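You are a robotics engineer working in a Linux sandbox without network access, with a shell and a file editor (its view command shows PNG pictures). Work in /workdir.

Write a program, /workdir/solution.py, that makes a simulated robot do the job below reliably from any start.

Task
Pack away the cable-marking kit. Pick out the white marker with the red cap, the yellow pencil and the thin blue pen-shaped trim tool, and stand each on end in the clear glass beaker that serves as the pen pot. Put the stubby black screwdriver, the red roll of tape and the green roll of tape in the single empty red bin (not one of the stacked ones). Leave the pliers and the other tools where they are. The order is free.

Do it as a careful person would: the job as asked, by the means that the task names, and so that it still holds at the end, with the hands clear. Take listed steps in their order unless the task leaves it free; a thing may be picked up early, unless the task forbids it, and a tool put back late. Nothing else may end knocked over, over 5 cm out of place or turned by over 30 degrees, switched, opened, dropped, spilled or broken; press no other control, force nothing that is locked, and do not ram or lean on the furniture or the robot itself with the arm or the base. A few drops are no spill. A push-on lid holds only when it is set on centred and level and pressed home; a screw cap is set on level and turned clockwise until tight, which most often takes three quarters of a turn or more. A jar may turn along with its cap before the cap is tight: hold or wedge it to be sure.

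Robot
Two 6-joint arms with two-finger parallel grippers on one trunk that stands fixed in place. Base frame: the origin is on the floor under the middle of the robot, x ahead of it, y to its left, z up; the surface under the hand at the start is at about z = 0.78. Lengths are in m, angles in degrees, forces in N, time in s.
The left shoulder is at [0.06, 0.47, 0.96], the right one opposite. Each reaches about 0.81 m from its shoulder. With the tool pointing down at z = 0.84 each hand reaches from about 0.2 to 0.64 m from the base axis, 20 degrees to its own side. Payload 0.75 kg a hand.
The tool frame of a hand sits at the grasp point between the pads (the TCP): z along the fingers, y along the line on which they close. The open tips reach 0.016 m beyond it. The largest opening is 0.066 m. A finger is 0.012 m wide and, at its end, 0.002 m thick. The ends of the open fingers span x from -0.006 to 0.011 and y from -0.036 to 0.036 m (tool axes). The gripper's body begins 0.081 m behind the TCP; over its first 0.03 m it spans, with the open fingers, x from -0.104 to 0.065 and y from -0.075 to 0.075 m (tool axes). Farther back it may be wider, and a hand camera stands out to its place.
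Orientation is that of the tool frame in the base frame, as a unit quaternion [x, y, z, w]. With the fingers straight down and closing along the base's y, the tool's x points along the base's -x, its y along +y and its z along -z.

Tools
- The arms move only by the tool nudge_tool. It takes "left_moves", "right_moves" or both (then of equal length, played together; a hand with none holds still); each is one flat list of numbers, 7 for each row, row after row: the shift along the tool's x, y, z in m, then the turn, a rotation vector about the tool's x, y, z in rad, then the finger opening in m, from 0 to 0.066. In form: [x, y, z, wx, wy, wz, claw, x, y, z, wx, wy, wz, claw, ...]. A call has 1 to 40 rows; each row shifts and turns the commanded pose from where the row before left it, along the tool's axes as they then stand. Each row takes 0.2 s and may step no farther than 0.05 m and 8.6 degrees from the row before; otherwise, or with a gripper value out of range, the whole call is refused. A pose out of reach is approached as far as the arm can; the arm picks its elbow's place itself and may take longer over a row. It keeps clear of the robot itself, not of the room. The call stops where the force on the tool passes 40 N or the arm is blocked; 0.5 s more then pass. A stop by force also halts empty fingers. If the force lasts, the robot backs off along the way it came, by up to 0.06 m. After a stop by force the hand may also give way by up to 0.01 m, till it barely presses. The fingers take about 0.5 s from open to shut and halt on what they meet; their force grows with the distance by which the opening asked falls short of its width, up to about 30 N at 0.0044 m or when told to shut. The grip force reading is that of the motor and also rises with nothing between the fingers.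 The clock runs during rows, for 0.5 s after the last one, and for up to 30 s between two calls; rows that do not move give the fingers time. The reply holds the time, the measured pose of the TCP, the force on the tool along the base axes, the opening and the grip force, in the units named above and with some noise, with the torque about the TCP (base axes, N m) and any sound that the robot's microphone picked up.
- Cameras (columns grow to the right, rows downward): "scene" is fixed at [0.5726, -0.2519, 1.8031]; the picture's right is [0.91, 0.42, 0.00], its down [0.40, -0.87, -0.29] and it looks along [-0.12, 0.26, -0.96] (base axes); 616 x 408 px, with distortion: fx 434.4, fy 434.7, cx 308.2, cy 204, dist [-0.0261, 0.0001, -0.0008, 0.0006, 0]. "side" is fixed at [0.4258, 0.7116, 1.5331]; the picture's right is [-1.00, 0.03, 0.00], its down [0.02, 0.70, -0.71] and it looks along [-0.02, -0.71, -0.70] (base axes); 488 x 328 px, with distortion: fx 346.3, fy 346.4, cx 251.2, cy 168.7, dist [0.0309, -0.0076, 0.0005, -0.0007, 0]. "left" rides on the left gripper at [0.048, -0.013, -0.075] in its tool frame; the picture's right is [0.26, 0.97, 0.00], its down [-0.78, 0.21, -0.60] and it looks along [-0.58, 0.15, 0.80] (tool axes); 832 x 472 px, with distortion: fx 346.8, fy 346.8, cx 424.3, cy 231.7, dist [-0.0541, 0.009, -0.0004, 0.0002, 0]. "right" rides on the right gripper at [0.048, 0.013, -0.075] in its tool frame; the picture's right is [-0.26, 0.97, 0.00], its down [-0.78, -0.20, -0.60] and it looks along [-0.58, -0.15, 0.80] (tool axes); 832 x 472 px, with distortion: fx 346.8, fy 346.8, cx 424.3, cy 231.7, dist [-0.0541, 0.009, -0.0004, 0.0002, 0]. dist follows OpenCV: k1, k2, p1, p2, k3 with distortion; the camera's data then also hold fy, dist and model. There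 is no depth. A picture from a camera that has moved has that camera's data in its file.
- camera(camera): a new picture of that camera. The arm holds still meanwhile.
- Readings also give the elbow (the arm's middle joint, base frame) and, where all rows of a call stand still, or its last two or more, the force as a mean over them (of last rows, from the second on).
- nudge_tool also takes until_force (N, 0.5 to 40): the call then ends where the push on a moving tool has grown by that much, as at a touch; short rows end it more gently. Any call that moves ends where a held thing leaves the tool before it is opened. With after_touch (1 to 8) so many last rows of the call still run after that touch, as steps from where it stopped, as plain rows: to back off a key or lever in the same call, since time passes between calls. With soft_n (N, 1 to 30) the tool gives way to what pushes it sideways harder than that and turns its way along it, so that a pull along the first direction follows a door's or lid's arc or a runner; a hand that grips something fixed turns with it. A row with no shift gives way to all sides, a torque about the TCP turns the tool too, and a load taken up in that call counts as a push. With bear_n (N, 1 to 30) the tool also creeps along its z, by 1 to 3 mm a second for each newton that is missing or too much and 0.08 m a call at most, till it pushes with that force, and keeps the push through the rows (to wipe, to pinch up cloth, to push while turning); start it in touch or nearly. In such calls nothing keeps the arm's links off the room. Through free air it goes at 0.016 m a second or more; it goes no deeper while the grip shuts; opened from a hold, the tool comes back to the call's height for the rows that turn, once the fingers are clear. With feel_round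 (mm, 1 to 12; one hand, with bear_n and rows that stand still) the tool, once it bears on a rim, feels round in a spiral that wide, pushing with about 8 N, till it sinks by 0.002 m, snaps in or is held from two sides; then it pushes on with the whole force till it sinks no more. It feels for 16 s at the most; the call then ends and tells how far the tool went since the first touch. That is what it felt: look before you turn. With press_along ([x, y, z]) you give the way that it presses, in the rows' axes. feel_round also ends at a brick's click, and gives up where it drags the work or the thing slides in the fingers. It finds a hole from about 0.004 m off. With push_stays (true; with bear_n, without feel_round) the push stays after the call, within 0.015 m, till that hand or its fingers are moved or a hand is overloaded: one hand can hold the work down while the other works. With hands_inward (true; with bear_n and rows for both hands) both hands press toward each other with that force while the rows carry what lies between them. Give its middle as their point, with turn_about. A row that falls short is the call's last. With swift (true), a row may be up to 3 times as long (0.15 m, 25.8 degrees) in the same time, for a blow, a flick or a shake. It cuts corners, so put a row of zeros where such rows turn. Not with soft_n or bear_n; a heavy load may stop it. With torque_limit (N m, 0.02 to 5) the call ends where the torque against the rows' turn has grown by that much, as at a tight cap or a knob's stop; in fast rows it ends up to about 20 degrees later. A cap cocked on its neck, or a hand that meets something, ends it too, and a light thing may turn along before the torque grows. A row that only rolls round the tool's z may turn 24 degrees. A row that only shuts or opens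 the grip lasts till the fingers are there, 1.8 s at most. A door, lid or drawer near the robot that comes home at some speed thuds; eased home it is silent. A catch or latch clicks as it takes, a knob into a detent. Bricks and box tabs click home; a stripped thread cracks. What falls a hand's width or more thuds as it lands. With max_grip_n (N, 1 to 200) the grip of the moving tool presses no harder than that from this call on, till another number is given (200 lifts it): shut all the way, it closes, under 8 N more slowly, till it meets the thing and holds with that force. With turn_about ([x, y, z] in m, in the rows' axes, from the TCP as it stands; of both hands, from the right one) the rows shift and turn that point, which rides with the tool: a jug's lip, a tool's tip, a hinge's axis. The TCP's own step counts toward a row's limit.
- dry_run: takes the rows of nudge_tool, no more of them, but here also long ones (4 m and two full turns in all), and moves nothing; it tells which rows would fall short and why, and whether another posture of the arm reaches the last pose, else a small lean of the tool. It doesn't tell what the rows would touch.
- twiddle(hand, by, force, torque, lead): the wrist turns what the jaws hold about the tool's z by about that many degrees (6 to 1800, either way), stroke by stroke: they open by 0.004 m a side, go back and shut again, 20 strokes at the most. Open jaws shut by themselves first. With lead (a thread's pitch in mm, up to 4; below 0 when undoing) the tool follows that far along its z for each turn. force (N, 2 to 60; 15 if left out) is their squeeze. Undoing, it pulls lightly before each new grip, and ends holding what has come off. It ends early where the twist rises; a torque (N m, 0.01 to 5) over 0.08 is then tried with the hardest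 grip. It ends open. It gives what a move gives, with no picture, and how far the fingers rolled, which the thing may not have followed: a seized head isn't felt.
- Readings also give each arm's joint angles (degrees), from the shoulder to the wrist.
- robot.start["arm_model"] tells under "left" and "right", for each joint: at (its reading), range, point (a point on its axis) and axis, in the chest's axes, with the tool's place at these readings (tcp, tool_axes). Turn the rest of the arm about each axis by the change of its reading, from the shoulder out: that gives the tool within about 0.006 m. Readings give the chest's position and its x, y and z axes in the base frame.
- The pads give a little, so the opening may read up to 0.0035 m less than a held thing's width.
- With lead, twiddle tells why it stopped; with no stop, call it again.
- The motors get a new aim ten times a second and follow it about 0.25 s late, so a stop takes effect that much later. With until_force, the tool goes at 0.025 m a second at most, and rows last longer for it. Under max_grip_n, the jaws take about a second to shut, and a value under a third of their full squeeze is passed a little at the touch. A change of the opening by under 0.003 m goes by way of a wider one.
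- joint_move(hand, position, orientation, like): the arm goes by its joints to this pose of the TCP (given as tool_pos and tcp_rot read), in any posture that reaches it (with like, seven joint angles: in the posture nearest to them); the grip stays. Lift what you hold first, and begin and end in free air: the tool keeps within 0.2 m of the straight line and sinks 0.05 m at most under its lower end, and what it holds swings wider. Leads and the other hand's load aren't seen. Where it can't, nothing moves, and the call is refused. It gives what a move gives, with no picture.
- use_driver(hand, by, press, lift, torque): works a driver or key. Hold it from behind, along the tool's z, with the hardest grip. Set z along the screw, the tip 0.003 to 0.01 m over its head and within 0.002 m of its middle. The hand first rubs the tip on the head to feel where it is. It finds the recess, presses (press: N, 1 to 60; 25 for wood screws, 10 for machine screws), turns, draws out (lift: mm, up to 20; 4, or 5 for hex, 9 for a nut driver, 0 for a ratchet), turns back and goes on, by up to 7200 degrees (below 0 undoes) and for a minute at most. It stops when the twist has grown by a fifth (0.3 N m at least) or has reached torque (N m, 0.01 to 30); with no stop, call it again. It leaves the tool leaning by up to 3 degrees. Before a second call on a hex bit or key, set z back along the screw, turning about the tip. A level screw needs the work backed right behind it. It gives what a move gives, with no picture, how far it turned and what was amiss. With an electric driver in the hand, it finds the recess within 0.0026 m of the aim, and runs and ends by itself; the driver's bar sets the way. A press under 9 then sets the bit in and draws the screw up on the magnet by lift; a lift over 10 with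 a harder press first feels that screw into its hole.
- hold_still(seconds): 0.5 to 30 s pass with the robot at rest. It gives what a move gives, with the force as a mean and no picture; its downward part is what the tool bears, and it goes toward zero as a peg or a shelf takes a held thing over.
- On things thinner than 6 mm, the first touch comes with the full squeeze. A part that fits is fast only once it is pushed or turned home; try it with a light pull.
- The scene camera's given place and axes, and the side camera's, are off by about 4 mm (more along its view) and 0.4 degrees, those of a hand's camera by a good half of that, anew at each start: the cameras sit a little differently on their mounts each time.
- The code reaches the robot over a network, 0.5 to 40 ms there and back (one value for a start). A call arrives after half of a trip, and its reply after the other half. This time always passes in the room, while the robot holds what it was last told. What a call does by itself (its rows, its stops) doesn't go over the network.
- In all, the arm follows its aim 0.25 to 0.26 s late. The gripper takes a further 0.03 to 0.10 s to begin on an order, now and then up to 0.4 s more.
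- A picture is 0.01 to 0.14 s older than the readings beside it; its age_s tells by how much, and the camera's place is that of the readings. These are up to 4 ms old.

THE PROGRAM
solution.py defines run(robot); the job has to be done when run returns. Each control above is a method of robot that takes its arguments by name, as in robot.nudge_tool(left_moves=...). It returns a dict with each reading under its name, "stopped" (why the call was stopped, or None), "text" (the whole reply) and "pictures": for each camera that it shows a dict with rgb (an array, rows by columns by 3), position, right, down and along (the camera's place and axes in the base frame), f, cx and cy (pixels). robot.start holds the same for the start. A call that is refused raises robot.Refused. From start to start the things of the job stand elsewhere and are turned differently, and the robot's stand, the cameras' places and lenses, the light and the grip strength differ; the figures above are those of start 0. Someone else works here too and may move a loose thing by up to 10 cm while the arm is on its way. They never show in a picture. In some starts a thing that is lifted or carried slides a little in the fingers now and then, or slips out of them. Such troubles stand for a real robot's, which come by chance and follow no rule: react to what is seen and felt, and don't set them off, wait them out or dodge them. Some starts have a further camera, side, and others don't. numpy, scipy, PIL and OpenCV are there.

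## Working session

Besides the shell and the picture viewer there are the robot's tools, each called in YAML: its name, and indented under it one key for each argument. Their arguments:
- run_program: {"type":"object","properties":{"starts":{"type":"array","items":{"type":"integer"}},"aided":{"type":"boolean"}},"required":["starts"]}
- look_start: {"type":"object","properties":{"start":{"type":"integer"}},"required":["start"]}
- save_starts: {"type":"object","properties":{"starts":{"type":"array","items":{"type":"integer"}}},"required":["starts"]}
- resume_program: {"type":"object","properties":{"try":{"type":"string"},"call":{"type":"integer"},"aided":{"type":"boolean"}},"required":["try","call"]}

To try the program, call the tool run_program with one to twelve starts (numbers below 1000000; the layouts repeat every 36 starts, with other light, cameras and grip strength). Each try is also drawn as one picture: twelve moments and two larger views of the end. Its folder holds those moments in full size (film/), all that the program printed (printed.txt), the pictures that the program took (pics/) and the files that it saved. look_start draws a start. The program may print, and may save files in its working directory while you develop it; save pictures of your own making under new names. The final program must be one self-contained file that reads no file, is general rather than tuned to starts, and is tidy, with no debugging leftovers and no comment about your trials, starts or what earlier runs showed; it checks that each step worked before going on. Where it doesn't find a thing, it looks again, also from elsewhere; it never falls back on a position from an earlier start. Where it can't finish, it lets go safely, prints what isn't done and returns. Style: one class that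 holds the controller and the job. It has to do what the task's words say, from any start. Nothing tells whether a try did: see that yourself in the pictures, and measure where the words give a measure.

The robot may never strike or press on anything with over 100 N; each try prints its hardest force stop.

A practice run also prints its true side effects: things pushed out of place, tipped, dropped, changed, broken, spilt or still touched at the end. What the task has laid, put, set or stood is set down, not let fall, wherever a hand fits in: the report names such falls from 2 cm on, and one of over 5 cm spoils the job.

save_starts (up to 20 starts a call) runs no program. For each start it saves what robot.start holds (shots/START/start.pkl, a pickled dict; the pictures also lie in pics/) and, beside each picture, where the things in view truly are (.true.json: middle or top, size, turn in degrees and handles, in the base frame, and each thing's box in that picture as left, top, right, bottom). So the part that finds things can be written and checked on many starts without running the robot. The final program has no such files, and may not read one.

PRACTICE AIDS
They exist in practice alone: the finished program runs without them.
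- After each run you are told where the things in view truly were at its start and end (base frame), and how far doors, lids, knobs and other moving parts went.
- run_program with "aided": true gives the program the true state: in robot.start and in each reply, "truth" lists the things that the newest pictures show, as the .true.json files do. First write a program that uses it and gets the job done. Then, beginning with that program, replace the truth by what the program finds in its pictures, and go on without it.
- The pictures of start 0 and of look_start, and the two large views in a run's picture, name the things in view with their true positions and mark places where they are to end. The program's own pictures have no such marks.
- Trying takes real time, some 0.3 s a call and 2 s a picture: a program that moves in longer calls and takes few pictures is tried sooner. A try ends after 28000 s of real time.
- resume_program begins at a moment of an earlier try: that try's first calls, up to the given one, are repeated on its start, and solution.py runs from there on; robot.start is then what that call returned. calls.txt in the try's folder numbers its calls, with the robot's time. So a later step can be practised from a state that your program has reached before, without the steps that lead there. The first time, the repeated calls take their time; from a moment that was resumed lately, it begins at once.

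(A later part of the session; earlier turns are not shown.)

```bash
cd /workdir; sed -n 268,570p src/e_job.py
```

```text
    def fit_at_home(self, thing, views):
        """The best fit of a thing at its vessel; a pen across the beaker's rim counts as lying open."""
        shape, home = thing.shape, self.things[HOMES[thing.name]]
        if home.name == "bin":
            return changed(find_binned(views, shape, home), place="bin")
        views = self.beside_vessels(views, thing)
        across = find_lying(views, shape, off_table(shape), TABLE + BEAKER_RIM + shape.rest, home.origin, 0.03)
        return best(changed(find_standing(views, shape, home.origin), place="beaker"),
                    changed(across, place="table", score=0.85 * across.score))

    def note(self, thing, fit, least):
        """Takes a fit as the thing's pose if it is good enough; a vessel takes its contents along."""
        if fit.score < least:
            return False
        axes = np.eye(3) if thing.shape.kind in ("tape", "beaker") else fit.axes
        for inner in self.inside(thing.name):
            spin = axes @ thing.axes.T
            inner.axes, inner.origin = spin @ inner.axes, fit.origin + spin @ (inner.origin - thing.origin)
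        thing.axes, thing.origin, thing.place = axes, fit.origin, fit.place
        thing.level = fit.origin[2] - thing.shape.rest
        return True

    def relocate(self, thing, views):
        """Finds a thing that lies open again where it was or, if it has been moved, nearby."""
        fit = self.fit_lying(thing, views, NEAR, keep_yaw=True)
        if fit.score < SURE:
            fit = best(fit, self.fit_lying(thing, views, AROUND, keep_yaw=thing.name == "bin"))
        return self.note(thing, fit, FOUND)

    def inside(self, vessel):
        return [thing for thing in self.things.values() if thing.place == vessel]

    def map_table(self, view):
        """Notes the bare wood, and as clutter whatever else lies on the table."""
        known = np.zeros(view.shown.shape, bool)
        for thing in self.things.values():
            if thing.place != "unknown":
                known |= silhouette(view, self.body(thing)[::3], 4)
        pixels = project(view, GRID)
        shown = (sample(view.shown, pixels) > 0.5) & (GRID[..., 0] > self.edge + 0.004)
        self.bare = np.where(shown, sample(np.maximum(view.bare, known), pixels) > 0.5, self.bare)
        taken = cv2.morphologyEx(np.uint8(shown & ~self.bare), cv2.MORPH_OPEN, disc(5))[::3, ::3]
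        rim, spots = taken > cv2.erode(taken, disc(3)), GRID[::3, ::3]
        self.clutter = np.vstack([spots[taken > 0] + 0.045 * UP]
                                 + [spots[rim] + height * UP for height in np.arange(0.003, 0.045, 0.006)])

    def body(self, thing):
        return placed(thing.shape.points, thing.axes, thing.origin)

    def obstacles(self, without=None):
        bodies = [self.body(thing) for thing in self.things.values()
                  if thing.place not in ("unknown", "hand") and thing.name != without]
        return cKDTree(np.vstack([self.clutter, *bodies]), balanced_tree=False, compact_nodes=False)

    def aim(self, side, target, distance, elevation, along=None):
        """Brings a hand's camera to look at a place through the gap between the fingertips, if wished along a line."""
        camera, other = self.arms[side].camera, SIDES[side == "left"]
        sight = unit(np.array([0.002, 0.0, 0.016]) - camera)
        obstacles, partner = self.obstacles(), np.vstack([self.hand(other), self.limbs(other)])

        def pose_of(params):
            axes = pointing(*params[:3])
            return target - axes @ (params[3] * sight + camera), axes

        def cost(params, _):
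            tcp, axes = pose_of(params)
            spheres = placed(hand_spheres(side, OPEN), axes, tcp)
            apart = np.linalg.norm(spheres[::4, None, :3] - partner[::2, :3], axis=2).min()
            return (self.strain(side, [tcp], axes) + ((np.arcsin(-axes[2] @ sight) - elevation) / rad(10)) ** 2
                    + ((params[3] - distance) / 0.05) ** 2 + excess(0.14, apart, 0.015)
                    + (0.0 if along is None else excess(0.55, abs(along @ axes @ sight), 0.2))
                    + 3 * crowding(clearance(obstacles, spheres), 0.029) + excess(TABLE + 0.1, tcp[2], 0.01))

        outward = bearing(target - SHOULDER[side])
        seeds = [(outward + rad(swing), rad(tilt), rad(roll), distance)
                 for swing, tilt, roll in product((-45, -20, 0, 20, 45), (0, 20, 40), (0, -150, 150))]
        value, params = cheapest(cost, seeds, (0.2, 0.15, 0.2, 0.03))
        if value > HOPELESS:
            return []
        self.arms[side].opening = OPEN
        self.travel(side, *pose_of(params))
        return [self.look(side)]

    def scan(self, postures):
        """Hand pictures from some postures high above the table."""
        sides, views = [side for side in SIDES if not self.arms[side].load], []
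        for posture in postures:
            self.follow({side: self.sweep([self.joints(side), rad(posture)]) for side in sides})
            views += [self.look(side) for side in sides]
        return views

    def survey(self):
        """Finds the table, calibrates both arms, and finds the things."""
        for side in SIDES:
            self.anchor(side, self.parking(side))
        scene = self.look("scene")
        self.bare, self.edge = table_top(scene)
        hide(scene, edging(self.edge))
        self.reference = grain_reference(scene)
        views = self.scan(LOOKOUTS[:3])
        if min(len(arm.sightings) for arm in self.arms.values()) < 3:
            views += self.scan(LOOKOUTS[3:])
        for thing in self.things.values():
            if not self.note(thing, self.fit_lying(thing, [scene], ANYWHERE), SURE):
                self.note(thing, self.fit_lying(thing, [scene] + views[2:], ANYWHERE), SURE)
            if thing.name == "bin" and thing.place == "table":
                self.note(thing, self.fit_lying(thing, [scene] + views, NEAR), FOUND)
        self.map_table(scene)

    def close_look(self, place, elevation=rad(75)):
        """A picture of a place from the nearer hand, if that is free."""
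        side = nearer_side(place)
        views = [] if self.arms[side].load else self.aim(side, place, 0.28, elevation)
        self.park()
        return views

    def search(self, thing, scene):
        """Looks for a lost thing at its vessel and where it last was, then closely at each likely place."""
        home, at_home, views = self.things.get(HOMES.get(thing.name)), Record(score=0.0), [scene]
        if home and home.place == "table":
            views += self.close_look(home.origin, rad(50 if home.name == "beaker" else 75))
            at_home = self.fit_at_home(thing, views)
            if self.note(thing, at_home, SURE):
                return
        views += self.close_look(thing.origin)
        ruled_out = []
        for attempt in range(5):
            if attempt == 2:
                views += self.scan(LOOKOUTS)
            guess = self.fit_lying(thing, [without(view, ruled_out) for view in views], ANYWHERE)
            suspect = changed(thing, axes=guess.axes, origin=guess.origin, level=TABLE)
            if guess.score > FAINT:
                if self.note(thing, self.fit_lying(suspect, self.close_look(guess.origin) + [scene], NEAR), SURE):
                    return
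                ruled_out.append(self.body(suspect))
        self.park()
        thing.searches += not self.note(thing, at_home, FOUND)

    def take_stock(self):
        """With the hands out of the way, brings the places of all things up to date, also of those put away."""
        self.park()
        scene = self.look("scene")
        for thing in self.things.values():
            if thing.place == "table" and not self.relocate(thing, [scene]):
                thing.place = "unknown"
            if thing.place not in ("table", "hand"):
                self.note(thing, self.fit_lying(thing, [scene], ANYWHERE), SURE if thing.place == "unknown" else PLAIN)
        self.map_table(scene)
        for thing in self.things.values():
            if thing.place == "unknown" and thing.searches < 3:
                self.search(thing, scene)
                self.map_table(scene)

    # ------------------------------------------------------------ planning

    def strain(self, side, tcps, axes):
        """Cost of holding the tool at some places: a stretched elbow, a straight wrist or a joint's end."""
        worst, first = 0.0, None
        for tcp in tcps:
            q = self.solve(side, tcp, axes, first)
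            if q is None:
                return 1000 * np.linalg.norm(tcp - HAND * axes[:, 2] - SHOULDER[side])
            first = q if first is None else first
            motor = q - self.arms[side].errors[:6]
            worst = max(worst, excess(rad(55), q[2], rad(11)) + excess(rad(39), q[2], rad(1.5))
                        + excess(rad(18), min(abs(q[4]), abs(motor[4])), rad(7))
                        + excess(np.maximum(LOWEST_JOINTS - motor, motor - HIGHEST_JOINTS).max(), 0, rad(1))
                        + (abs(q - first)[[3, 5]].max() / rad(35)) ** 2 + 0.1 * (q[3] ** 2 + q[5] ** 2 / 2))
        return worst

    def hand_crowding(self, side, obstacles, opening, tcp, axes, shifts):
        model = hand_spheres(side, round(opening, 3))
        spheres = placed(model, axes, tcp)
        over_table = (spheres[:, 2] - spheres[:, 3])[model[:, 2] < -0.02].min() - TABLE
        return crowding(min(clearance(obstacles, spheres, shifts), over_table), 0.013)

    def grasp_cost(self, side, thing, grasp, obstacles, bound):
        shifts = np.array([0 * UP, grasp.rise, grasp.hover])
        cost = grasp.cost + self.strain(side, grasp.tcp + shifts, grasp.axes)
        if cost < bound:
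            cost += self.hand_crowding(side, obstacles, grasp.opening, grasp.tcp, grasp.axes,
                                       [0 * UP, grasp.entry, *(shifts[1:] + grasp.entry) / 2])
        if cost < bound:
            shut = placed(hand_spheres(side, grasp.hold.width), grasp.axes, grasp.tcp)
            cost += excess(0.003, clearance(obstacles, shut), 0.0005)
        if cost < bound and not grasp.around:
            own = cKDTree(self.body(thing)[::2])
            fingers = placed(hand_spheres(side, grasp.opening), grasp.axes, grasp.tcp)
            cost += crowding(clearance(own, fingers, [0 * UP, 0.01 * UP]), 0.007)
        return cost

    def free_spots(self, thing, obstacles):
        """Bare places where a thing can wait for the arm that is nearer to its home, and their cost."""
        taker = nearer_side(self.things[HOMES[thing.name]].origin)
        room = cv2.distanceTransform(np.uint8(self.bare), cv2.DIST_L2, 3) * CELL
        size = np.linalg.norm(thing.shape.points[:, :2], axis=1).max()

        def spot_cost(spot):
            row, column = np.clip(np.int32((spot - GRID[0, 0])[:2] / CELL), 0, np.array(room.shape) - 1)
            low, high = obstacles.query([spot, spot + 0.08 * UP])[0]
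            return (excess(size + 0.012, room[row, column], 0.005) + excess(size + 0.03, low, 0.015)
                    + excess(0.1, high, 0.03) + excess(np.hypot(*(spot - SHOULDER[taker])[:2]), 0.55, 0.04)
                    + excess(abs(spot[1]), 0.38, 0.01))

        spots = GRID[::14, ::14][room[::14, ::14] > size].astype(float)
        return spots, spot_cost

    def site(self, side, thing, hold, goal, obstacles):
        if goal == "beaker":
            return beaker_site(side, thing.shape, hold, self.things[goal])
        if goal == "bin":
            return bin_site(side, thing.shape, hold, self.things[goal], self.inside(goal))
        spots, spot_cost = self.free_spots(thing, obstacles)
        costs = [spot_cost(spot) + excess(np.hypot(*(spot - SHOULDER[side])[:2]), 0.57, 0.04) for spot in spots]
        return table_site(side, thing.shape, hold, spots[np.argsort(costs)[:5]], spot_cost)

    def plan_release(self, side, thing, hold, goal, obstacles, earlier=None):
        """The best pose in which to let go of a thing at a goal; an earlier plan is improved on with care."""
        site = self.site(side, thing, hold, goal, obstacles)
        opening = min(OPEN, hold.width + (0.02 if goal == "table" else 0.009))
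        vessel = cKDTree(self.body(self.things[goal])) if goal == "beaker" else obstacles

        def cost(params, bound):
            pose = site.pose_of(params)
            total, lifts = pose.cost, np.outer(np.linspace(0, 0.85, 7), pose.rise)
            total += excess(TABLE + 0.001, (pose.tcp + 0.016 * pose.axes[:, 2])[2], 0.002)
            if earlier:
                total += 0.7 * min(1.0, angle_between(pose.axes, earlier.axes))
            if total < bound:
                total += self.strain(side, [pose.tcp, pose.tcp + pose.rise], pose.axes)
            if total < bound:
                total += self.hand_crowding(side, obstacles, opening, pose.tcp, pose.axes, lifts[:3])
            if total < bound:
                spheres = placed(thing.shape.spheres, pose.axes @ hold.axes, pose.tcp + pose.axes @ hold.origin)
                total += crowding(clearance(vessel, spheres, lifts), 0.011 if goal == "beaker" else 0.008)
                if goal == "beaker":
                    total += excess(0.008, clearance(obstacles, spheres, lifts), 0.007)
            return total

        seeds = site.seeds + ([earlier.params] if earlier else [])
        value, params = cheapest(cost, seeds, site.steps, 4 if earlier else 2)
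        return changed(site.pose_of(params), cost=value, params=params, opening=opening, goal=goal)

    def plan_move(self, thing, goal):
        """The best arm and grasp to bring a thing to a goal; grasps that have failed cost more."""
        obstacles = self.obstacles(thing.name)
        grasps = [grasp_pose(thing, option) for option in grasp_options(thing.shape)]
        families = {}
        for side, grasp in product(SIDES, sorted(grasps, key=lambda grasp: grasp.cost)):
            option = grasp.option
            key = side, option.grip, option.pitch, (option.cant if thing.shape.kind == "tape" else option.yaw)
            bound = families[key][0] if key in families else HOPELESS
            cost = self.grasp_cost(side, thing, grasp, obstacles, bound) if grasp.cost < bound else bound
            if cost < bound:
                families[key] = cost, side, grasp
        best = Record(cost=np.inf)
        for side in SIDES:
            choices = [(cost + thing.failed.count((side, grasp.option.grip, grasp.option.yaw)), grasp)
                       for cost, owner, grasp in families.values() if owner == side]
            least = 0.0
            for cost, grasp in sorted(choices, key=lambda choice: choice[0])[:16]:
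                if cost + 0.5 * least < best.cost:
                    release = self.plan_release(side, thing, grasp.hold, goal, obstacles)
                    least = min(least or np.inf, release.cost, 2 * POOR)
                    if cost + release.cost < best.cost:
                        best = Record(cost=cost + release.cost, thing=thing, side=side, grasp=grasp, release=release)
        if best.cost < np.inf:
            release = self.plan_release(best.side, thing, best.grasp.hold, goal, obstacles, best.release)
            best.cost, best.release = best.cost - best.release.cost + release.cost, release
        return best

    def plan_drag(self, tape):
        """The best way to draw a tape closer that is hard to grasp where it lies."""
        side = nearer_side(tape.origin)
        site, obstacles = hook_site(side, tape), self.obstacles(tape.name)
        spheres = placed(tape.shape.spheres, tape.axes, tape.origin)

        def cost(params, _):
            hook = site.pose_of(params)
            shifts = np.linspace(0 * UP, hook.pull, 6)
            return (hook.cost + self.strain(side, [hook.tcp, hook.tcp + hook.hover, hook.tcp + hook.pull], hook.axes)
                    + self.hand_crowding(side, obstacles, 0.0, hook.tcp, hook.axes, shifts)
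                    + crowding(clearance(obstacles, spheres, shifts[2:]), 0.01))

        value, params = cheapest(cost, site.seeds, site.steps, 4)
        return Record(cost=POOR + value, thing=tape, side=side, grasp=None, hook=site.pose_of(params))

    def plan_thing(self, thing):
        """Brings a thing straight home, unless that goes better by way of another place on the table."""
        home, detour = HOMES[thing.name], DETOUR * (1 + 2 * thing.relays)
        direct = self.plan_move(thing, home)
        if direct.cost < detour + 1.5 or thing.relays > 3:
            return direct
        relay = self.plan_move(thing, "table")
        if thing.shape.kind == "tape" and min(direct.cost, relay.cost) > POOR:
            drag = self.plan_drag(thing)
            if drag.cost < min(direct.cost, relay.cost):
                return drag
        if relay.cost + detour < direct.cost:
            release, hold = relay.release, relay.grasp.hold
            waiting = changed(thing, axes=rot(2, bearing(release.axes @ hold.axes[:, 0])),
                              origin=np.r_[release.params[:2], TABLE + thing.shape.rest])
            onward = self.plan_move(waiting, home)
```

```bash
cd /workdir; cat src/a_geom.py src/b_things.py
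```

```text
"""Packs away the cable-marking kit: three pens into the beaker, two tapes and a screwdriver into the bin.

All places are kept in the frame of the scene camera. Hand pictures are matched to the wood grain
that this camera sees, which tells where a hand truly is and so calibrates each arm as it works.
"""
from collections import namedtuple
from contextlib import suppress
from functools import lru_cache
from itertools import product
from types import SimpleNamespace as Record

import cv2
import numpy as np
from scipy.optimize import least_squares
from scipy.spatial import ConvexHull, cKDTree
from scipy.spatial.transform import Rotation

rad = np.radians
TABLE = 0.78
UP = np.array([0.0, 0.0, 1.0])
SIDES = ("left", "right")
OPEN = 0.066


class Trouble(Exception):
    """A step did not work and has to be tried afresh."""


def changed(record, **fields):
    return Record(**{**vars(record), **fields})


# ---------------------------------------------------------------- arm

MIRROR = {"left": -1, "right": 1}
SHOULDER = {side: np.array([0.06, -0.47 * MIRROR[side], 0.96]) for side in SIDES}
UPPER_ARM, FOREARM, HAND = np.array([0.0596, 0.0, 0.3]), 0.3, 0.1997
LOWEST_JOINTS = rad([-165, -95, 33, -160, -95, -168])
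HIGHEST_JOINTS = rad([165, 66, 160, 160, 115, 168])


def rot(axis, angle):
    """Rotation matrix (or a stack of them) about axis 0, 1 or 2."""
    i, j = (axis + 1) % 3, (axis + 2) % 3
    matrix = np.zeros(np.shape(angle) + (3, 3))
    matrix[..., axis, axis] = 1
    matrix[..., i, i] = matrix[..., j, j] = np.cos(angle)
    matrix[..., j, i] = np.sin(angle)
    matrix[..., i, j] = -matrix[..., j, i]
    return matrix


def turn(vector):
    return Rotation.from_rotvec(vector).as_matrix()


def turn_of(matrix):
    return Rotation.from_matrix(matrix).as_rotvec()


def angle_between(first, second):
    return np.linalg.norm(turn_of(first.T @ second))


def eased(steps):
    """Shares of a way that is so many steps long, with a half step at either end."""
    count = int(steps) + 2
    return np.r_[np.arange(count - 1) + 0.5, count - 1] / (count - 1)


def wrap(angle):
    return (angle + np.pi) % (2 * np.pi) - np.pi


def unit(vector):
    return vector / np.linalg.norm(vector, axis=-1, keepdims=True)


def bearing(vector):
    return np.arctan2(vector[..., 1], vector[..., 0])


def heading(angle):
    return np.stack([np.cos(angle), np.sin(angle), np.zeros_like(angle)], -1)


def pointing(azimuth, tilt=0.0, roll=0.0):
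    """Tool axes with the fingers tilted from straight down toward an azimuth, then rolled."""
    return rot(2, azimuth) @ rot(1, np.pi - tilt) @ rot(2, roll)


def nearer_side(place):
    return min(SIDES, key=lambda side: np.linalg.norm(place - SHOULDER[side]))


def links(side, q):
    """Elbow, wrist, TCP and tool axes at six joint angles."""
    mirror = MIRROR[side]
    waist = rot(2, mirror * q[0])
    elbow = SHOULDER[side] + waist @ rot(1, q[1]) @ UPPER_ARM
    forearm = waist @ rot(1, q[1] + q[2])
    wrist = elbow + FOREARM * forearm[:, 2]
    axes = forearm @ rot(2, mirror * q[3]) @ rot(1, q[4]) @ rot(2, mirror * q[5])
    return elbow, wrist, wrist + HAND * axes[:, 2], axes


def joints_for(side, tcp, axes, near=None):
    """Elbow-up joint angles for a tool pose, or None if it is out of reach."""
    mirror, upper = MIRROR[side], np.linalg.norm(UPPER_ARM)
    wrist = tcp - HAND * axes[:, 2] - SHOULDER[side]
    cosine = (wrist @ wrist - upper ** 2 - FOREARM ** 2) / (2 * upper * FOREARM)
    if abs(cosine) > 1:
        return None
    waist, bend, kink = bearing(wrist), np.arccos(cosine), np.arctan2(UPPER_ARM[0], UPPER_ARM[2])
    lean = (np.arctan2(np.hypot(wrist[0], wrist[1]), wrist[2]) - kink
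            - np.arctan2(FOREARM * np.sin(bend), upper + FOREARM * cosine))
    rest = (rot(2, waist) @ rot(1, lean + bend + kink)).T @ axes
    twist, roll = bearing(rest[:, 2]), np.arctan2(rest[2, 1], -rest[2, 0])
    pitch = np.arccos(np.clip(rest[2, 2], -1, 1))
    flip = abs(twist) > rad(115) if near is None else abs(wrap(twist - mirror * near[3])) > np.pi / 2
    if flip:
        twist, pitch, roll = wrap(twist + np.pi), -pitch, wrap(roll + np.pi)
    return np.array([mirror * waist, lean, bend + kink, mirror * twist, pitch, mirror * roll])


def joint_lag(side, q, direction):
    """How far the soft joints come to rest from their command, by gravity and by friction."""
    elbow, wrist, tcp, _ = links(side, q)
    levers = (np.array([elbow, wrist, tcp]) - SHOULDER[side]) @ heading(MIRROR[side] * q[0])
    torque = levers @ [8.7, 8.0, 4.4]
    sag = np.array([0.0, 0.17 * torque + 0.12, 0.38, 0.0, 0.1, 0.0])
    friction = np.array([0.17, 0.75 + 0.055 * torque, 0.45, 0.24, 0.2, 0.16])
    return rad(sag - direction * friction)


@lru_cache(maxsize=None)
def hand_spheres(side, opening):
    """The gripper as spheres (x, y, z, radius) in the tool frame."""
    spheres = []
    depths = [0.014, 0.010, 0.005, 0.0, -0.007, -0.015, -0.024, -0.034, -0.044, -0.054, -0.07]
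    for z, sign in product(depths, (-1, 1)):
        radius = np.interp(z, [-0.045, -0.02, 0.0, 0.016], [0.014, 0.0085, 0.004, 0.0015])
        low = np.interp(z, [-0.07, -0.052, 0.016], [-0.022, -0.031, -0.004]) + radius
        high = np.interp(z, [-0.07, -0.05, -0.035, 0.016], [0.022, 0.032, 0.024, 0.008]) - radius
        for x in np.linspace(low, high, int((high - low) / max(radius, 0.003)) + 2):
            spheres.append((x, sign * (opening / 2 + radius), z, radius))
    for x, y in product(np.linspace(-0.02, 0.012, 3), np.linspace(-0.064, 0.064, 11)):
        spheres.append((x, y, -0.093, 0.015))
    spheres += [(x, 0.013 * MIRROR[side], -0.084, r) for x, r in ((0.052, 0.017), (0.032, 0.01))]
    spheres += [(x, y, -0.117, 0.023) for x, y in product((-0.085, -0.06), (-0.008, 0.008))]
    spheres += [(0.0, 0.0, z, 0.036) for z in (-0.125, -0.15, -0.175, -0.2)]
    return np.array(spheres)


# ---------------------------------------------------------------- shapes of the things

FACING, OUTLINE, ALWAYS = (0.0, 2.0), (-0.28, 0.28), (-2.0, 2.0)
BIN_FLOOR, BEAKER_FLOOR, BEAKER_RIM, BEAKER_RADIUS = 0.006, 0.003, 0.095, 0.0343
TAPE_HEIGHT, TAPE_RADIUS, HOLE_RADIUS = 0.019, 0.031, 0.017

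# Where to pinch a thing: how far from its origin, its width there, the fingertips' height over the table, and a cost.
Grip = namedtuple("Grip", "along width tip_height cost")


def revolve(profile, step, axis=0):
    """Points and normals on the surface swept by a polyline of (position on the axis, radius)."""
    points, normals = [], []
    for start, end in zip(np.array(profile[:-1]), np.array(profile[1:])):
        count = max(1, round(np.linalg.norm(end - start) / step))
        along, outward = unit(end - start)
        for share in (np.arange(count) + 0.5) / count:
            position, radius = start + share * (end - start)
            angles = np.linspace(0, 2 * np.pi, 2 * max(3, round(np.pi * radius / step)), endpoint=False)
            ring = heading(angles + 2.4 * len(points))
            points.append(radius * ring + position * UP)
            normals.append(along * ring - outward * UP)
    order = [2, 0, 1] if axis == 0 else [0, 1, 2]
    return np.vstack(points)[:, order], np.vstack(normals)[:, order]


def joined(*surfaces):
    return tuple(np.vstack(arrays) for arrays in zip(*surfaces))


def quad(corners, step):
    """Points on a flat four-cornered face."""
    a, b, c, d = np.array(corners)
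    u = np.linspace(0, 1, int(np.linalg.norm(b - a) / step) + 2)[:, None, None]
    v = np.linspace(0, 1, int(np.linalg.norm(d - a) / step) + 2)[None, :, None]
    return ((1 - v) * (a + u * (b - a)) + v * (d + u * (c - d))).reshape(-1, 3)


def outline(points, margin, axis=0):
    """Points and normals that lie a margin off the convex hull, to be used where seen edge-on."""
    normals = np.array([np.cos(lat) * heading(lon) + np.sin(lat) * UP
                        for lat, lon in product(rad(np.arange(-75, 76, 15)), rad(np.arange(0, 360, 15)))])
    normals = normals[:, [2, 0, 1]] if axis == 0 else normals
    reach = normals @ points.T
    n, p = np.nonzero(reach > reach.max(1, keepdims=True) - 1e-4)
    weight = 1 / np.bincount(p)[p] ** 0.7
    chosen = np.searchsorted(np.cumsum(weight), (np.arange(360) + 0.5) / 360 * weight.sum())
    return points[p[chosen]] + margin * normals[n[chosen]], normals[n[chosen]]


def edges(corners, margin):
    """Like an outline, for a body with flat faces: points and normals along the edges of its hull."""
    hull, points, normals = ConvexHull(corners), [], []
    for face, neighbours in enumerate(hull.neighbors):
        for other in neighbours[neighbours > face]:
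            start, end = corners[np.intersect1d(*hull.simplices[[face, other]])]
            first, second = hull.equations[[face, other], :3]
            bend = np.linalg.norm(second - first)
            if bend > 0.3:
                shares = np.linspace(0.05, 0.95, int(np.linalg.norm(end - start) * bend / 0.004) + 1)[:, None]
                fan = (0.618 * np.arange(len(shares))[:, None] % 1 - 0.5) * (1 - 0.3 / bend)
                points.append(start + shares * (end - start))
                normals.append(unit((first + second) / 2 + fan * (second - first)))
    return np.vstack(points) + margin * np.vstack(normals), np.vstack(normals)


def feature(colour, surface, where=FACING, present=True, weight=1.0, hint=False):
    """Probe points at which a colour has to be present or absent; a hint only serves to tell things apart."""
    points, normals = surface
    order = np.random.default_rng(0).permutation(len(points))
    return Record(colour=colour, points=np.float32(np.c_[points, np.ones(len(points))][order]),
                  planes=np.float32(np.c_[normals, (points * normals).sum(1)][order]),
                  where=where, present=present, weight=weight, hint=hint)


def halo(colour, points, margin, axis=0, weight=1.0):
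    return feature(colour, outline(points, margin, axis), OUTLINE, False, weight)


def beads(places, radii):
    """Spheres (x, y, z, radius) along x."""
    return np.c_[places, np.zeros((len(places), 2)), radii * np.ones(len(places))]


def thin_pen(colour):
    """A 0.12 m pen along x with its point at the negative end."""
    body = revolve([(-0.048, 0), (-0.047, 0.0033), (0.0595, 0.0033), (0.06, 0)], 0.003)[0]
    point = revolve([(-0.06, 0), (-0.048, 0.0033)], 0.002)[0]
    ends = [revolve([(x, 0.0015), (x + 0.005, 0.0015)], 0.002) for x in (-0.047, 0.054, -0.054, 0.061)]
    features = [feature(colour, revolve([(-0.046, 0.002), (0.058, 0.002)], 0.005)),
                halo(colour, body, 0.005, weight=2.0),
                feature("wood", outline(body, 0.008), OUTLINE, weight=0.5, hint=True),
                feature(colour, joined(*ends[:2]), ALWAYS, weight=0.2),
                feature(colour, joined(*ends[2:]), ALWAYS, False, 0.2),
                feature("edgy", revolve([(-0.058, 0.001), (-0.054, 0.002)], 0.001), ALWAYS, weight=0.04),
                feature("edgy", revolve([(0.067, 0.002), (0.071, 0.001)], 0.001), ALWAYS, False, 0.04)]
    return Record(kind="pen", colour=colour, rest=0.003, half=0.06, features=features,
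                  grips=(Grip(0.047, 0.007, 0.0, 0.0), Grip(-0.038, 0.007, 0.0, 0.3)),
                  points=np.vstack([body, point]), spheres=beads(np.linspace(-0.057, 0.057, 24), 0.0035))


def marker():
    """Along x with the cap at the positive end."""
    body = revolve([(-0.0675, 0), (-0.067, 0.0092), (0.067, 0.0092), (0.0675, 0)], 0.003)[0]
    cap = revolve([(0.022, 0.008), (0.066, 0.008), (0.0665, 0)], 0.005)
    plug = revolve([(-0.0665, 0), (-0.066, 0.007), (-0.06, 0.007)], 0.003)
    features = [feature("red", joined(cap, plug), weight=1.2),
                feature("white", revolve([(-0.057, 0.007), (0.018, 0.007)], 0.005), weight=0.7),
                feature("red", revolve([(-0.057, 0.007), (0.018, 0.007)], 0.005), present=False),
                halo("red", body, 0.004), halo("white", body, 0.004, weight=0.5)]
    return Record(kind="pen", colour="red", rest=0.009, half=0.0675, features=features,
                  grips=(Grip(0.048, 0.02, 0.003, 0.3), Grip(-0.048, 0.018, 0.003, 0.0)), points=body,
                  spheres=beads(np.linspace(-0.06, 0.06, 16), 0.01))


def screwdriver():
    """Along x, from the thickest part of the handle toward the bit."""
    profile = np.array([(-0.018, 0), (-0.017, 0.011), (-0.01, 0.0172), (0.008, 0.0175), (0.025, 0.013),
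                        (0.033, 0.0145), (0.035, 0)])
    handle = revolve(profile, 0.003)[0]
    shaft = revolve([(0.034, 0.003), (0.069, 0.003), (0.072, 0)], 0.003)[0]
    features = [feature("dark", revolve(profile * 0.93, 0.006)), halo("dark", handle, 0.004),
                feature("steel", revolve([(0.038, 0.002), (0.07, 0.002)], 0.003), weight=0.6),
                feature("steel", outline(shaft[shaft[:, 0] > 0.045], 0.005), OUTLINE, False, 0.3),
                feature("wood", outline(handle, 0.012), OUTLINE, weight=0.5, hint=True),
                feature("green", revolve(profile * 0.93, 0.006), present=False, weight=2.0),
                feature("orange", revolve([(-0.032, 0.008), (0.05, 0.008)], 0.005), present=False, weight=4.0)]
    spheres = np.vstack([beads([-0.002, 0.006, 0.015, 0.024], [0.017, 0.017, 0.015, 0.014]),
                         beads(np.linspace(0.038, 0.07, 8), 0.003)])
    return Record(kind="screwdriver", colour="dark", rest=0.0165, features=features,
                  grips=(Grip(0.002, 0.034, 0.006, 0.0), Grip(0.052, 0.006, 0.003, 1.0)),
                  points=np.vstack([handle, shaft]), spheres=spheres)


def tape(colour):
    """Lying flat, about z."""
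    top = TAPE_HEIGHT / 2
    body = revolve([(-top, HOLE_RADIUS), (-top, TAPE_RADIUS), (top, TAPE_RADIUS), (top, HOLE_RADIUS),
                    (-top, HOLE_RADIUS)], 0.003, 2)[0]
    features = [feature(colour, revolve([(-top, 0.03), (top, 0.03), (top, 0.021)], 0.005, 2)),
                feature(colour, revolve([(top, 0.0195), (top, 0.016)], 0.002, 2), present=False),
                halo(colour, body, 0.004, 2)]
    if colour == "red":
        features.append(feature("green", revolve([(top, 0.028), (top, 0.018)], 0.004, 2), present=False, weight=3.0))
    spheres = np.array([[*(0.025 * heading(angle) + z * UP), 0.0065]
                        for angle, z in product(rad(np.arange(0, 360, 15)), (-0.003, 0.003))])
    return Record(kind="tape", colour=colour, rest=top, features=features, points=body, spheres=spheres)


def beaker():
    """Standing on the origin; the glass shows only as the dark lines of its rim and its foot."""
    def ring(height, radius):
        return revolve([(height - 1e-4, radius), (height, radius)], 0.003, 2)
    features = [feature("line", ring(BEAKER_RIM, BEAKER_RADIUS), ALWAYS),
                feature("line", ring(BEAKER_FLOOR, 0.0235), ALWAYS, weight=0.5, hint=True),
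                feature("line", ring(BEAKER_RIM, BEAKER_RADIUS + 0.008), ALWAYS, False, 0.5),
                feature("line", ring(BEAKER_RIM, BEAKER_RADIUS - 0.007), ALWAYS, False, 0.5)]
    wall = revolve([(0, 0.03), (0.01, 0.032), (BEAKER_RIM - 0.004, 0.032), (BEAKER_RIM + 0.002, 0.037)], 0.003, 2)
    return Record(kind="beaker", colour=None, rest=0.0, points=wall[0], features=features)


def parts_bin():
    """Standing on the origin with the low hopper front toward +y."""
    w, back, foot, step, front, rim, lip = 0.0455, -0.09, 0.067, 0.042, 0.094, 0.079, 0.042
    faces = [[(-w, back, 0), (w, back, 0), (w, back, rim), (-w, back, rim)],
             [(-w, foot, 0), (w, foot, 0), (w, front, lip - 0.015), (-w, front, lip - 0.015)],
             [(-w, front, lip - 0.015), (w, front, lip - 0.015), (w, front, lip), (-w, front, lip)],
             [(-w, back, rim), (w, back, rim), (w, back - 0.005, rim), (-w, back - 0.005, rim)]]
    for x in (-w, w):
        flange = x * 0.053 / w
        faces += [[(x, back, 0), (x, step, 0), (x, step, rim), (x, back, rim)],
                  [(x, step, 0), (x, foot, 0), (x, front, lip), (x, step, rim)],
                  [(x, back, rim), (x, step, rim), (flange, step, rim), (flange, back, rim)]]
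    points = np.vstack([quad(face, 0.003) for face in faces])
    inside = points[::41] * [0.9, 0.95, 1]
    corners = np.vstack(faces)
    features = [feature("red", edges(corners, -0.003), OUTLINE), feature("red", edges(corners, 0.003), OUTLINE, False),
                feature("red", (inside, 0 * inside), ALWAYS, weight=0.4)]
    return Record(kind="bin", colour="red", rest=0.0, points=points, features=features)


SHAPES = {"bin": parts_bin(), "beaker": beaker(), "marker": marker(), "pencil": thin_pen("yellow"),
          "trim tool": thin_pen("blue"), "red tape": tape("red"), "green tape": tape("green"),
          "screwdriver": screwdriver()}
```

```bash
cd /workdir; cat src/c_vision.py
```

```text
# ---------------------------------------------------------------- pictures

CELL = 0.0015
COARSE, FINE = (2, 8), (1.2, 5)
GRID = np.float32(np.stack([*np.meshgrid(np.arange(0.17, 0.92, CELL), np.arange(-0.62, 0.62, CELL), indexing="ij"),
                            np.full((500, 827), TABLE)], -1))


def blur(image, sigma):
    return cv2.GaussianBlur(image, (0, 0), sigma)


def masked_blur(image, mask, sigma):
    return blur(image * mask, sigma) / (blur(mask, sigma) + 1e-4)


def disc(size):
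    return cv2.getStructuringElement(cv2.MORPH_ELLIPSE, (size, size))


def ramp(value, low, high):
    return np.clip((value - low) / (high - low), 0, 1)


def above_background(image):
    """What stands out from any wide patch that it lies in."""
    return image - np.maximum(cv2.morphologyEx(image, cv2.MORPH_OPEN, np.ones((35, 35), np.uint8)), 0)


def through_lens(view, right, down, along):
    """Pixel columns and rows of points in the camera's axes; those behind it land outside the picture."""
    k1, k2, p1, p2 = (float(value) for value in view.dist[:4])
    nearness = 1 / np.maximum(along, 1e-3)
    x, y = right * nearness, down * nearness
    r2 = np.minimum(x * x + y * y, 2.5)
    scale = 1 + r2 * (k1 + k2 * r2) + np.clip(2 * p1 * y + 2 * p2 * x, -0.01, 0.01)
    return (x * scale + p2 * r2) * view.fx + view.cx, (y * scale + p1 * r2) * view.fy + view.cy


def project(view, points):
    local = np.float32(view.axes) @ (np.float32(points) - np.float32(view.position)).reshape(-1, 3).T
    return through_lens(view, *local.reshape(3, *np.shape(points)[:-1]))


def sample(image, pixels):
    return cv2.remap(image, *pixels, cv2.INTER_LINEAR)


def make_view(picture, position, axes, usual_wood):
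    """A picture with its camera, and with maps of the colours as they differ from the wood's."""
    view = Record(position=position, axes=axes, fx=float(picture["f"]), fy=float(picture.get("fy", picture["f"])),
                  cx=float(picture["cx"]), cy=float(picture["cy"]), dist=picture.get("dist", np.zeros(5)))
    logs = np.log(np.float32(picture["rgb"]) + 8)
    tones = np.dstack([logs[..., 0] - logs[..., 1], logs[..., 1] - logs[..., 2], logs[..., 1]])
    bench = sample(tones, project(view, GRID[110:430:4, 100:700:4])).reshape(-1, 3)
    bench = bench[np.all((bench > [0.0, 0.05, 4.7]) & (bench < [0.36, 0.42, 6.0]), axis=1)]
    view.wood_tone = np.median(bench, 0) if len(bench) > 60 else usual_wood
    smooth = blur(tones, 0.8) - view.wood_tone
    light = np.ascontiguousarray(smooth[..., 2])
    slope = np.hypot(cv2.Sobel(light, -1, 1, 0), cv2.Sobel(light, -1, 0, 1)) / 8
    view.woody = np.float32((abs(smooth[..., 0]) < 0.13) & (abs(smooth[..., 1]) < 0.11) & (light > -0.45))
    view.wood = cv2.erode(view.woody * (slope < 0.025), np.ones((3, 3)))
    shaded = (smooth[..., 0] > 0) & (smooth[..., 0] < 0.13 + 0.1 * ramp(-light, 0.05, 0.3))
    view.bare = np.maximum(view.woody, shaded & (abs(smooth[..., 1]) < 0.11) & (light > -0.6))
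    view.grain = (logs[..., 1] + logs[..., 2]) / 2

    small = cv2.resize(np.dstack([smooth * view.wood[..., None], view.wood]), None, fx=0.125, fy=0.125,
                       interpolation=cv2.INTER_AREA)
    small = blur(small, 4)
    wood = np.float32(view.wood_tone) + cv2.resize(small[..., :3] / (small[..., 3:] + 0.02), light.shape[::-1])
    rg, gb, light = np.moveaxis(blur(tones, 0.5) - wood, 2, 0)
    overexposure = ramp(wood[..., 0] + wood[..., 2], 5.42, 5.5) * np.clip(0.2 - wood[..., 0], 0, 0.15)
    overexposure *= ramp(-light, 0.05, 0.3)
    rg, gb, light = rg - overexposure, gb - overexposure / 2, light - overexposure / 2
    blueness = blur(np.exp(light - gb) - np.exp(light + rg), 0.7)
    bluish = ramp(-light, 0.2, 0.55) * ramp(-gb, 0.05, 0.18)
    maps = {"red": ramp(rg - 0.7 * np.clip(gb, -0.3, 0), 0.15, 0.5) * ramp(gb - 0.35 * rg, 0.15, 0.0),
            "green": ramp(-rg, 0.15, 0.4) * ramp(gb, -0.05, 0.12),
            "greenish": ramp(-rg, 0.08, 0.26) * ramp(gb, -0.14, -0.02),
            "blue": ramp(above_background(blueness), 0.03, 0.1) * bluish,
            "yellow": (ramp(above_background(gb), 0.08, 0.35) * ramp(rg, -0.15, -0.05)
                       * ramp(rg - 0.5 * gb, 0.25, 0.1) * ramp(light, -1.2, -0.8)),
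            "white": ramp(-rg - gb, 0.06, 0.18) * ramp(light, -0.45, -0.2),
            "dark": (ramp(-light - 1.5 * np.clip(rg + gb, -0.25, 0), 0.55, 1.0) * ramp(rg, 0.35, 0.15)
                     * ramp(-rg, 0.55, 0.4) * ramp(gb, 0.3, 0.15)),
            "orange": ramp(rg, 0.15, 0.3) * ramp(gb - 0.35 * rg, 0.0, 0.12),
            "wood": view.woody,
            "edgy": cv2.dilate(ramp(slope, 0.012, 0.035), disc(5)),
            "line": ramp(cv2.morphologyEx(light, cv2.MORPH_BLACKHAT, disc(9)), 0.04, 0.3)}
    grey = ramp(-light, 0.3, 0.6) * ramp(rg + gb, 0.1, 0.0)
    maps["steel"] = np.maximum.reduce([maps["line"], maps["dark"], maps["white"], grey])
    view.maps = {colour: np.float32(values) for colour, values in maps.items()}
    view.dull = (np.maximum(maps["dark"], ramp(blueness, 0.04, 0.13) * bluish) > 0.15) & (gb > -0.42)
    view.shown = np.ones_like(view.woody)
    return view


def silhouette(view, points, grow):
    """Mask of the convex hull of some points, grown by so many pixels."""
    mask = np.zeros(view.shown.shape, np.uint8)
    pixels = np.clip(np.stack(project(view, points), -1), -3000, 3000)
    hull = cv2.convexHull(np.int32(np.round(pixels)))
    cv2.fillConvexPoly(mask, hull, 1)
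    cv2.polylines(mask, [hull], True, 1, 2 * grow + 1)
    return mask > 0


def without(view, bodies):
    """The view with some bodies hidden in it."""
    return changed(view, shown=view.shown * ~np.any([silhouette(view, body[::3], 1) for body in bodies], axis=0))


def agreement(views, features, axes, origins, most=400):
    """How well a shape fits the views in each of many poses (0 to 1), and how much of it shows."""
    hits, seen = np.zeros((2, len(features), len(origins)))
    shown = 0.0
    for view in views:
        eye = np.einsum("hi,hij->hj", view.position - origins, axes)
        eye = np.float32(np.c_[eye, -np.ones(len(eye))] / np.linalg.norm(eye, axis=1, keepdims=True))
        frames = np.float32(view.axes @ np.dstack([axes, origins - view.position])).transpose(1, 0, 2)
        for i, part in enumerate(features):
            pixels = through_lens(view, *(frames @ part.points[:most].T))
            facing = eye @ part.planes[:most].T
            counted = ramp(np.minimum(facing - part.where[0], part.where[1] - facing), 0.0, 0.15)
            visible = sample(view.shown, pixels) * counted
            value = sample(view.maps[part.colour], pixels)
            hits[i] += (visible * (value if part.present else 1 - value)).sum(1)
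            seen[i] += visible.sum(1)
            if i < 2 and part.present:
                shown = np.maximum(shown, visible.sum(1) / (counted.sum(1) + 1e-6))
    weights = np.array([part.weight for part in features])
    return np.exp(weights @ np.log(0.04 + 0.96 * (hits + 0.25) / (seen + 0.5)) / 2), shown


def best_fit(views, features, pose_of, seeds, steps, favour=lambda params, shown: 1.0):
    """Searches the parameters of a pose, first among seeds and then around the best of them."""
    def merit(params, parts=None, most=400):
        score, shown = agreement(views, features[:parts], *pose_of(params), most)
        return score * ramp(shown, 0.15, 0.3) * favour(params, shown)

    steps = np.array(steps)
    for parts, most, keep in ((2, 24, 2500), (None, 48, 2500)):
        rough = [merit(seeds[i:i + 8000], parts, most) for i in range(0, len(seeds), 8000)]
        seeds = seeds[np.argsort(-np.concatenate(rough))[:keep]]
    leaders = []
    while len(seeds) and len(leaders) < 12:
        leaders.append(seeds[0])
        seeds = seeds[np.any(abs(seeds - seeds[0]) > 4 * steps, axis=1)]
    leaders = np.array(leaders)
    pattern = np.unique(np.array(list(product((0, -1, 1), repeat=len(steps)))) * steps, axis=0)
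    pattern = pattern[np.argsort(np.count_nonzero(pattern, axis=1), kind="stable")]
    for scale, keep in ((1, 12), (1, 8), (1, 6), (0.5, 4), (0.5, 4), (0.5, 2), (0.25, 2), (0.25, 1), (0.12, 1),
                        (0.12, 1)):
        trials = leaders[:, None] + scale * pattern
        merits = merit(trials.reshape(-1, len(steps))).reshape(len(leaders), -1)
        leaders = trials[np.arange(len(leaders)), merits.argmax(1)][np.argsort(-merits.max(1))[:keep]]
    axes, origins = pose_of(leaders)
    return Record(params=leaders[0], axes=axes[0], origin=origins[0], score=float(merits.max()),
                  shown=float(agreement(views, features, axes, origins)[1][0]))


def best(*fits):
    return max(fits, key=lambda fit: fit.score)


def find_lying(views, shape, features, height, centre, radius, yaw=None):
    """Looks for a thing that lies level at a height, within a radius of a place and perhaps near a yaw."""
    spots = GRID[::8, ::8].copy() if shape.kind == "bin" else GRID[::3, ::3].copy()
    spots[..., 2] = height + {"tape": TAPE_HEIGHT / 2, "bin": 0.04}.get(shape.kind, 0.0)
    anchors = {"pen": (0.044,) if shape.colour == "red" else (-0.03, 0.04),
               "screwdriver": (0.0, 0.025)}.get(shape.kind, (0.0,))
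    keep = np.linalg.norm(spots[..., :2] - centre[:2], axis=-1) < radius + max(anchors) + 0.005
    if shape.colour:
        coloured = np.max([sample(view.maps[shape.colour] * view.shown, project(view, spots)) for view in views], 0)
        keep &= (cv2.dilate(coloured, disc(13)) if shape.kind == "tape" else coloured) > 0.3
    spots = np.vstack([spots[keep, :2], centre[:2]])
    yaws = rad(np.arange(0, 360, {"pen": 6, "screwdriver": 20, "bin": 12}.get(shape.kind, 360)))
    if yaw is not None:
        yaws = yaw + yaws[abs(wrap(yaws)) < rad(50)]
    seeds = np.c_[np.repeat(spots, len(yaws), 0), np.tile(yaws, len(spots))]
    seeds = np.vstack([seeds - anchor * heading(seeds[:, 2]) for anchor in anchors] + [seeds[-len(yaws):]])

    def pose_of(params):
        return rot(2, params[:, 2]), np.c_[params[:, :2], np.full(len(params), height)]

    def favour(params, _):
        turned = 0.0 if yaw is None else (params[:, 2] - yaw) / rad(15)
        shifted = np.linalg.norm(params[:, :2] - centre[:2], axis=1) / (2 * radius)
        return (0.8 + 0.2 / (1 + turned ** 2)) * (0.88 + 0.12 / (1 + shifted ** 2))

    steps = {"pen": (0.002, 0.002, 0.035), "screwdriver": (0.002, 0.002, 0.1),
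             "bin": (0.004, 0.004, 0.06)}.get(shape.kind, (0.002, 0.002, 0.0))
    fits = [best_fit(views, features, pose_of, seeds, steps, favour)]
    if shape.kind in ("pen", "bin"):
        along = fits[0].axes[:, 0 if shape.kind == "pen" else 1]
        for flip in (0, np.pi) if yaw is None else (0,):
            seeds = fits[0].params + flip * UP + np.linspace(-0.016, 0.016, 9)[:, None] * along
            fits.append(best_fit(views, features, pose_of, seeds, steps, favour))
    return best(*fits)


def find_binned(views, shape, box):
    """Looks for a thing in the bin, on its floor or on the tapes; the bin's red light dulls the green."""
    is_tape = shape.kind == "tape"
    low, high = np.array([(-0.015, -0.06), (0.015, 0.06)] if is_tape else [(-0.03, -0.072), (0.03, 0.078)])

    def pose_of(params):
        places = np.c_[np.clip(params[:, :2], low, high), BIN_FLOOR + shape.rest + np.maximum(params[:, 3], 0)]
        return rot(2, params[:, 2]), box.origin + places @ box.axes.T

    seeds = np.array(list(product(np.arange(low[0], high[0], 0.004), np.arange(low[1], high[1], 0.004),
                                  rad(np.arange(0, 360, 360 if is_tape else 30)), np.arange(5) * TAPE_HEIGHT / 2)))
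    features = [changed(part, colour="greenish") if part.colour == "green" else part
                for part in off_table(shape) if (part.colour, part.where) != ("red", OUTLINE)]
    return best_fit(views, features, pose_of, seeds, (0.002, 0.002, 0.0 if is_tape else 0.12, 0.003))


def find_standing(views, shape, centre):
    """Looks for a pen that stands on the floor of a beaker and passes through its rim."""
    radius = shape.spheres[0, 3]

    def inside(places, height):
        spread = np.maximum(np.linalg.norm(places, axis=1, keepdims=True) / (0.0325 - radius), 1)
        return centre + np.c_[places / spread, np.full(len(places), height)]

    def pose_of(params):
        foot = inside(params[:, :2], BEAKER_FLOOR + radius / 3)
        upward = unit(inside(params[:, 2:4], BEAKER_RIM) - foot)
        along, across = upward * params[:, 4:], heading(bearing(upward) + np.pi / 2)
        return np.dstack([along, across, np.cross(along, across)]), foot + shape.half * upward

    places = [place for place in product(np.arange(-0.03, 0.031, 0.005), repeat=2) if np.hypot(*place) < 0.035 - radius]
    seeds = np.array([(*foot, *top, sense) for foot, top, sense in product(places, places, (-1, 1))])
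    return best_fit(views, off_table(shape), pose_of, seeds, (0.002, 0.002, 0.002, 0.002, 0.0))


def find_held(views, shape, tcp, axes, hold):
    """Looks for a thing between the fingers, where it may have slid or swung; gives its pose in the tool frame."""
    def hold_of(params):
        swing, pinch = rot(1, params[:, 3]), np.array([0.002, 0.0, 0.01])
        return swing @ hold.axes, pinch + swing @ (hold.origin - pinch) + params[:, :3]

    def pose_of(params):
        held_axes, held_origins = hold_of(params)
        return axes @ held_axes, tcp + held_origins @ axes.T

    def favour(params, shown):
        surprise = ((params / [0.022, 0.01, 0.012, rad(18)]) ** 2).sum(1)
        return (0.7 + 0.3 / (1 + surprise)) * (0.6 + 0.4 * ramp(shown, 0.3, 0.6))

    seeds = np.array(list(product(np.arange(-0.02, 0.021, 0.004), (-0.003, 0.0, 0.003),
                                  np.arange(-0.008, 0.009, 0.004), rad(np.arange(-90, 91, 3)))))
    fit = best_fit(views, off_table(shape), pose_of, seeds, (0.002, 0.001, 0.002, 0.025), favour)
    (fit.axes,), (fit.origin,) = hold_of(fit.params[None])
    return fit


def off_table(shape):
    """The features of a shape that do not need the table behind it."""
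    return [part for part in shape.features if part.colour not in ("wood", "edgy", "steel", "white")]


def relief(grain, mask, fine, coarse):
    """The wood grain between two scales, at an even contrast."""
    band = masked_blur(grain, mask, fine) - masked_blur(grain, mask, coarse)
    return np.clip(band / np.sqrt(masked_blur(band * band, mask, 8) + 4e-6), -2.5, 2.5) * mask


def match_grain(view, reference, pivot, search):
    """True place and axes of a hand camera and their information matrix, or None if no match is found."""
    grain = masked_blur(view.grain, view.wood, 1.0)
    reach = max(1.8 * (view.position[2] - TABLE), 0.25)

    def moved(motion):
        spin = turn(motion[3:])
        return changed(view, position=spin @ (view.position - pivot) + pivot + motion[:3], axes=view.axes @ spin.T)

    def flatten(motion, grid):
        camera = moved(motion)
        pixels = project(camera, grid)
        near = np.linalg.norm(grid - np.float32(camera.position), axis=-1) < reach
        return sample(grain, pixels), np.float32(near & (sample(view.wood, pixels) > 0.9))

    rows, columns = np.nonzero(flatten(np.zeros(6), GRID[::4, ::4])[1])
    if len(rows) < 150:
        return None
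    window = np.s_[max(rows.min() * 4 - 16, 0):rows.max() * 4 + 16,
                   max(columns.min() * 4 - 16, 0):columns.max() * 4 + 16]
    grid, prior = GRID[window], np.diag([0.015 ** -2] * 3 + [0.1 ** -2] * 3)

    def refine(motion, scales):
        wanted = reference.relief[scales][window]
        for _ in range(15):
            flat, mask = flatten(motion, grid)
            seen = relief(flat, mask, *scales)
            both = cv2.erode(mask * reference.wood[window], np.ones((3, 3))) > 0
            if both.sum() < 2000:
                return Record(motion=motion, likeness=0.0)
            slope = np.stack([cv2.Sobel(wanted + seen, -1, *order)[both] for order in ((0, 1), (1, 0))], 1)
            rays = grid[both] - moved(motion).position
            slope = np.c_[slope, -(slope * rays[:, :2]).sum(1) / rays[:, 2]] / (16 * CELL)
            jacobian = np.c_[slope, np.cross(grid[both] - pivot - motion[:3], slope)]
            misfit = (seen - wanted)[both]
            weighted = jacobian.T / (30 * (1 + misfit ** 2))
            step = 1.5 * np.linalg.solve(weighted @ jacobian + prior, weighted @ misfit - prior @ motion)
            motion = np.r_[motion[:3] + step[:3], turn_of(turn(step[3:]) @ turn(motion[3:]))]
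            if abs(step[:3]).max() < 1e-4 and abs(step[3:]).max() < 5e-4:
                break
        return Record(motion=motion, likeness=np.corrcoef(seen[both], wanted[both])[0, 1],
                      information=weighted @ jacobian)

    def guesses():
        wanted = cv2.copyMakeBorder(reference.relief[COARSE][window], 40, 40, 40, 40, cv2.BORDER_CONSTANT)
        found = []
        for yaw, tip in product(range(-9, 10, 3), ((0, 0), (4, 0), (-4, 0), (0, 4), (0, -4))):
            motion = np.r_[0, 0, 0, rad(tip), rad(yaw)]
            flat, mask = flatten(motion, grid)
            likeness = cv2.matchTemplate(wanted, relief(flat, mask, *COARSE), cv2.TM_CCORR) / (mask.sum() + 1)
            motion[:2] = (np.array(np.unravel_index(likeness.argmax(), likeness.shape)) - 40) * CELL
            found.append((likeness.max(), motion))
        return [motion for _, motion in sorted(found, key=lambda entry: -entry[0])[:4]]

    for guess in guesses() if search else [np.zeros(6)]:
        match = refine(refine(guess, COARSE).motion, FINE)
        surprise = 0.0 if search else ramp(np.linalg.norm(match.motion[:3]), 0.006, 0.022)
        if match.likeness > 0.68 + 0.1 * surprise:
            camera = moved(match.motion)
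            return Record(position=camera.position, axes=camera.axes, information=match.information,
                          likeness=match.likeness)
    return None


def grain_reference(view):
    """The table's wood grain as the scene camera sees it, flattened onto the grid."""
    pixels = project(view, GRID)
    wood, grain = np.float32(sample(view.wood * view.shown, pixels) > 0.9), sample(view.grain, pixels)
    return Record(wood=wood, relief={scales: relief(grain, wood, *scales) for scales in (COARSE, FINE)})


def hide(view, spheres):
    """Marks as hidden what is dark within the outline of some spheres (x, y, z, radius) of the robot."""
    near = np.zeros(view.shown.shape, np.uint8)
    depths = (spheres[:, :3] - view.position) @ view.axes[2]
    for u, v, depth, radius in zip(*project(view, spheres[:, :3]), depths, spheres[:, 3]):
        if depth > 0.01 and max(abs(u), abs(v)) < 2000:
            cv2.circle(near, (int(u), int(v)), int(view.fx * radius / depth) + 2, 1, -1)
    view.shown *= 1 - cv2.dilate(near * view.dull, disc(5))


def table_top(view):
    """Grid mask of bare wood, and x of the wood's front edge at each grid column."""
    wood = np.uint8(sample(view.woody * view.shown, project(view, GRID)) > 0.5)
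    middle = abs(GRID[0, :, 1]) < 0.4
    _, labels, stats, _ = cv2.connectedComponentsWithStats(cv2.morphologyEx(wood, cv2.MORPH_OPEN, disc(7)) * middle)
    first = (labels == 1 + stats[1:, cv2.CC_STAT_AREA].argmax()).argmax(0)
    level = middle & (abs(first - np.median(first[middle])) < 10)
    edge = np.polyval(np.polyfit(GRID[0, level, 1], GRID[first[level], 0, 0], 1), GRID[0, :, 1])
    return wood * (GRID[..., 0] > edge), edge


def edging(edge):
    """Spheres that cover the black strip along the table's front."""
    line = np.c_[edge, GRID[0, :, 1:]][::5]
    return np.vstack([np.c_[line - [back, 0, 0], np.full(len(line), 0.008)] for back in (0.01, 0.022, 0.034, 0.046)])
```

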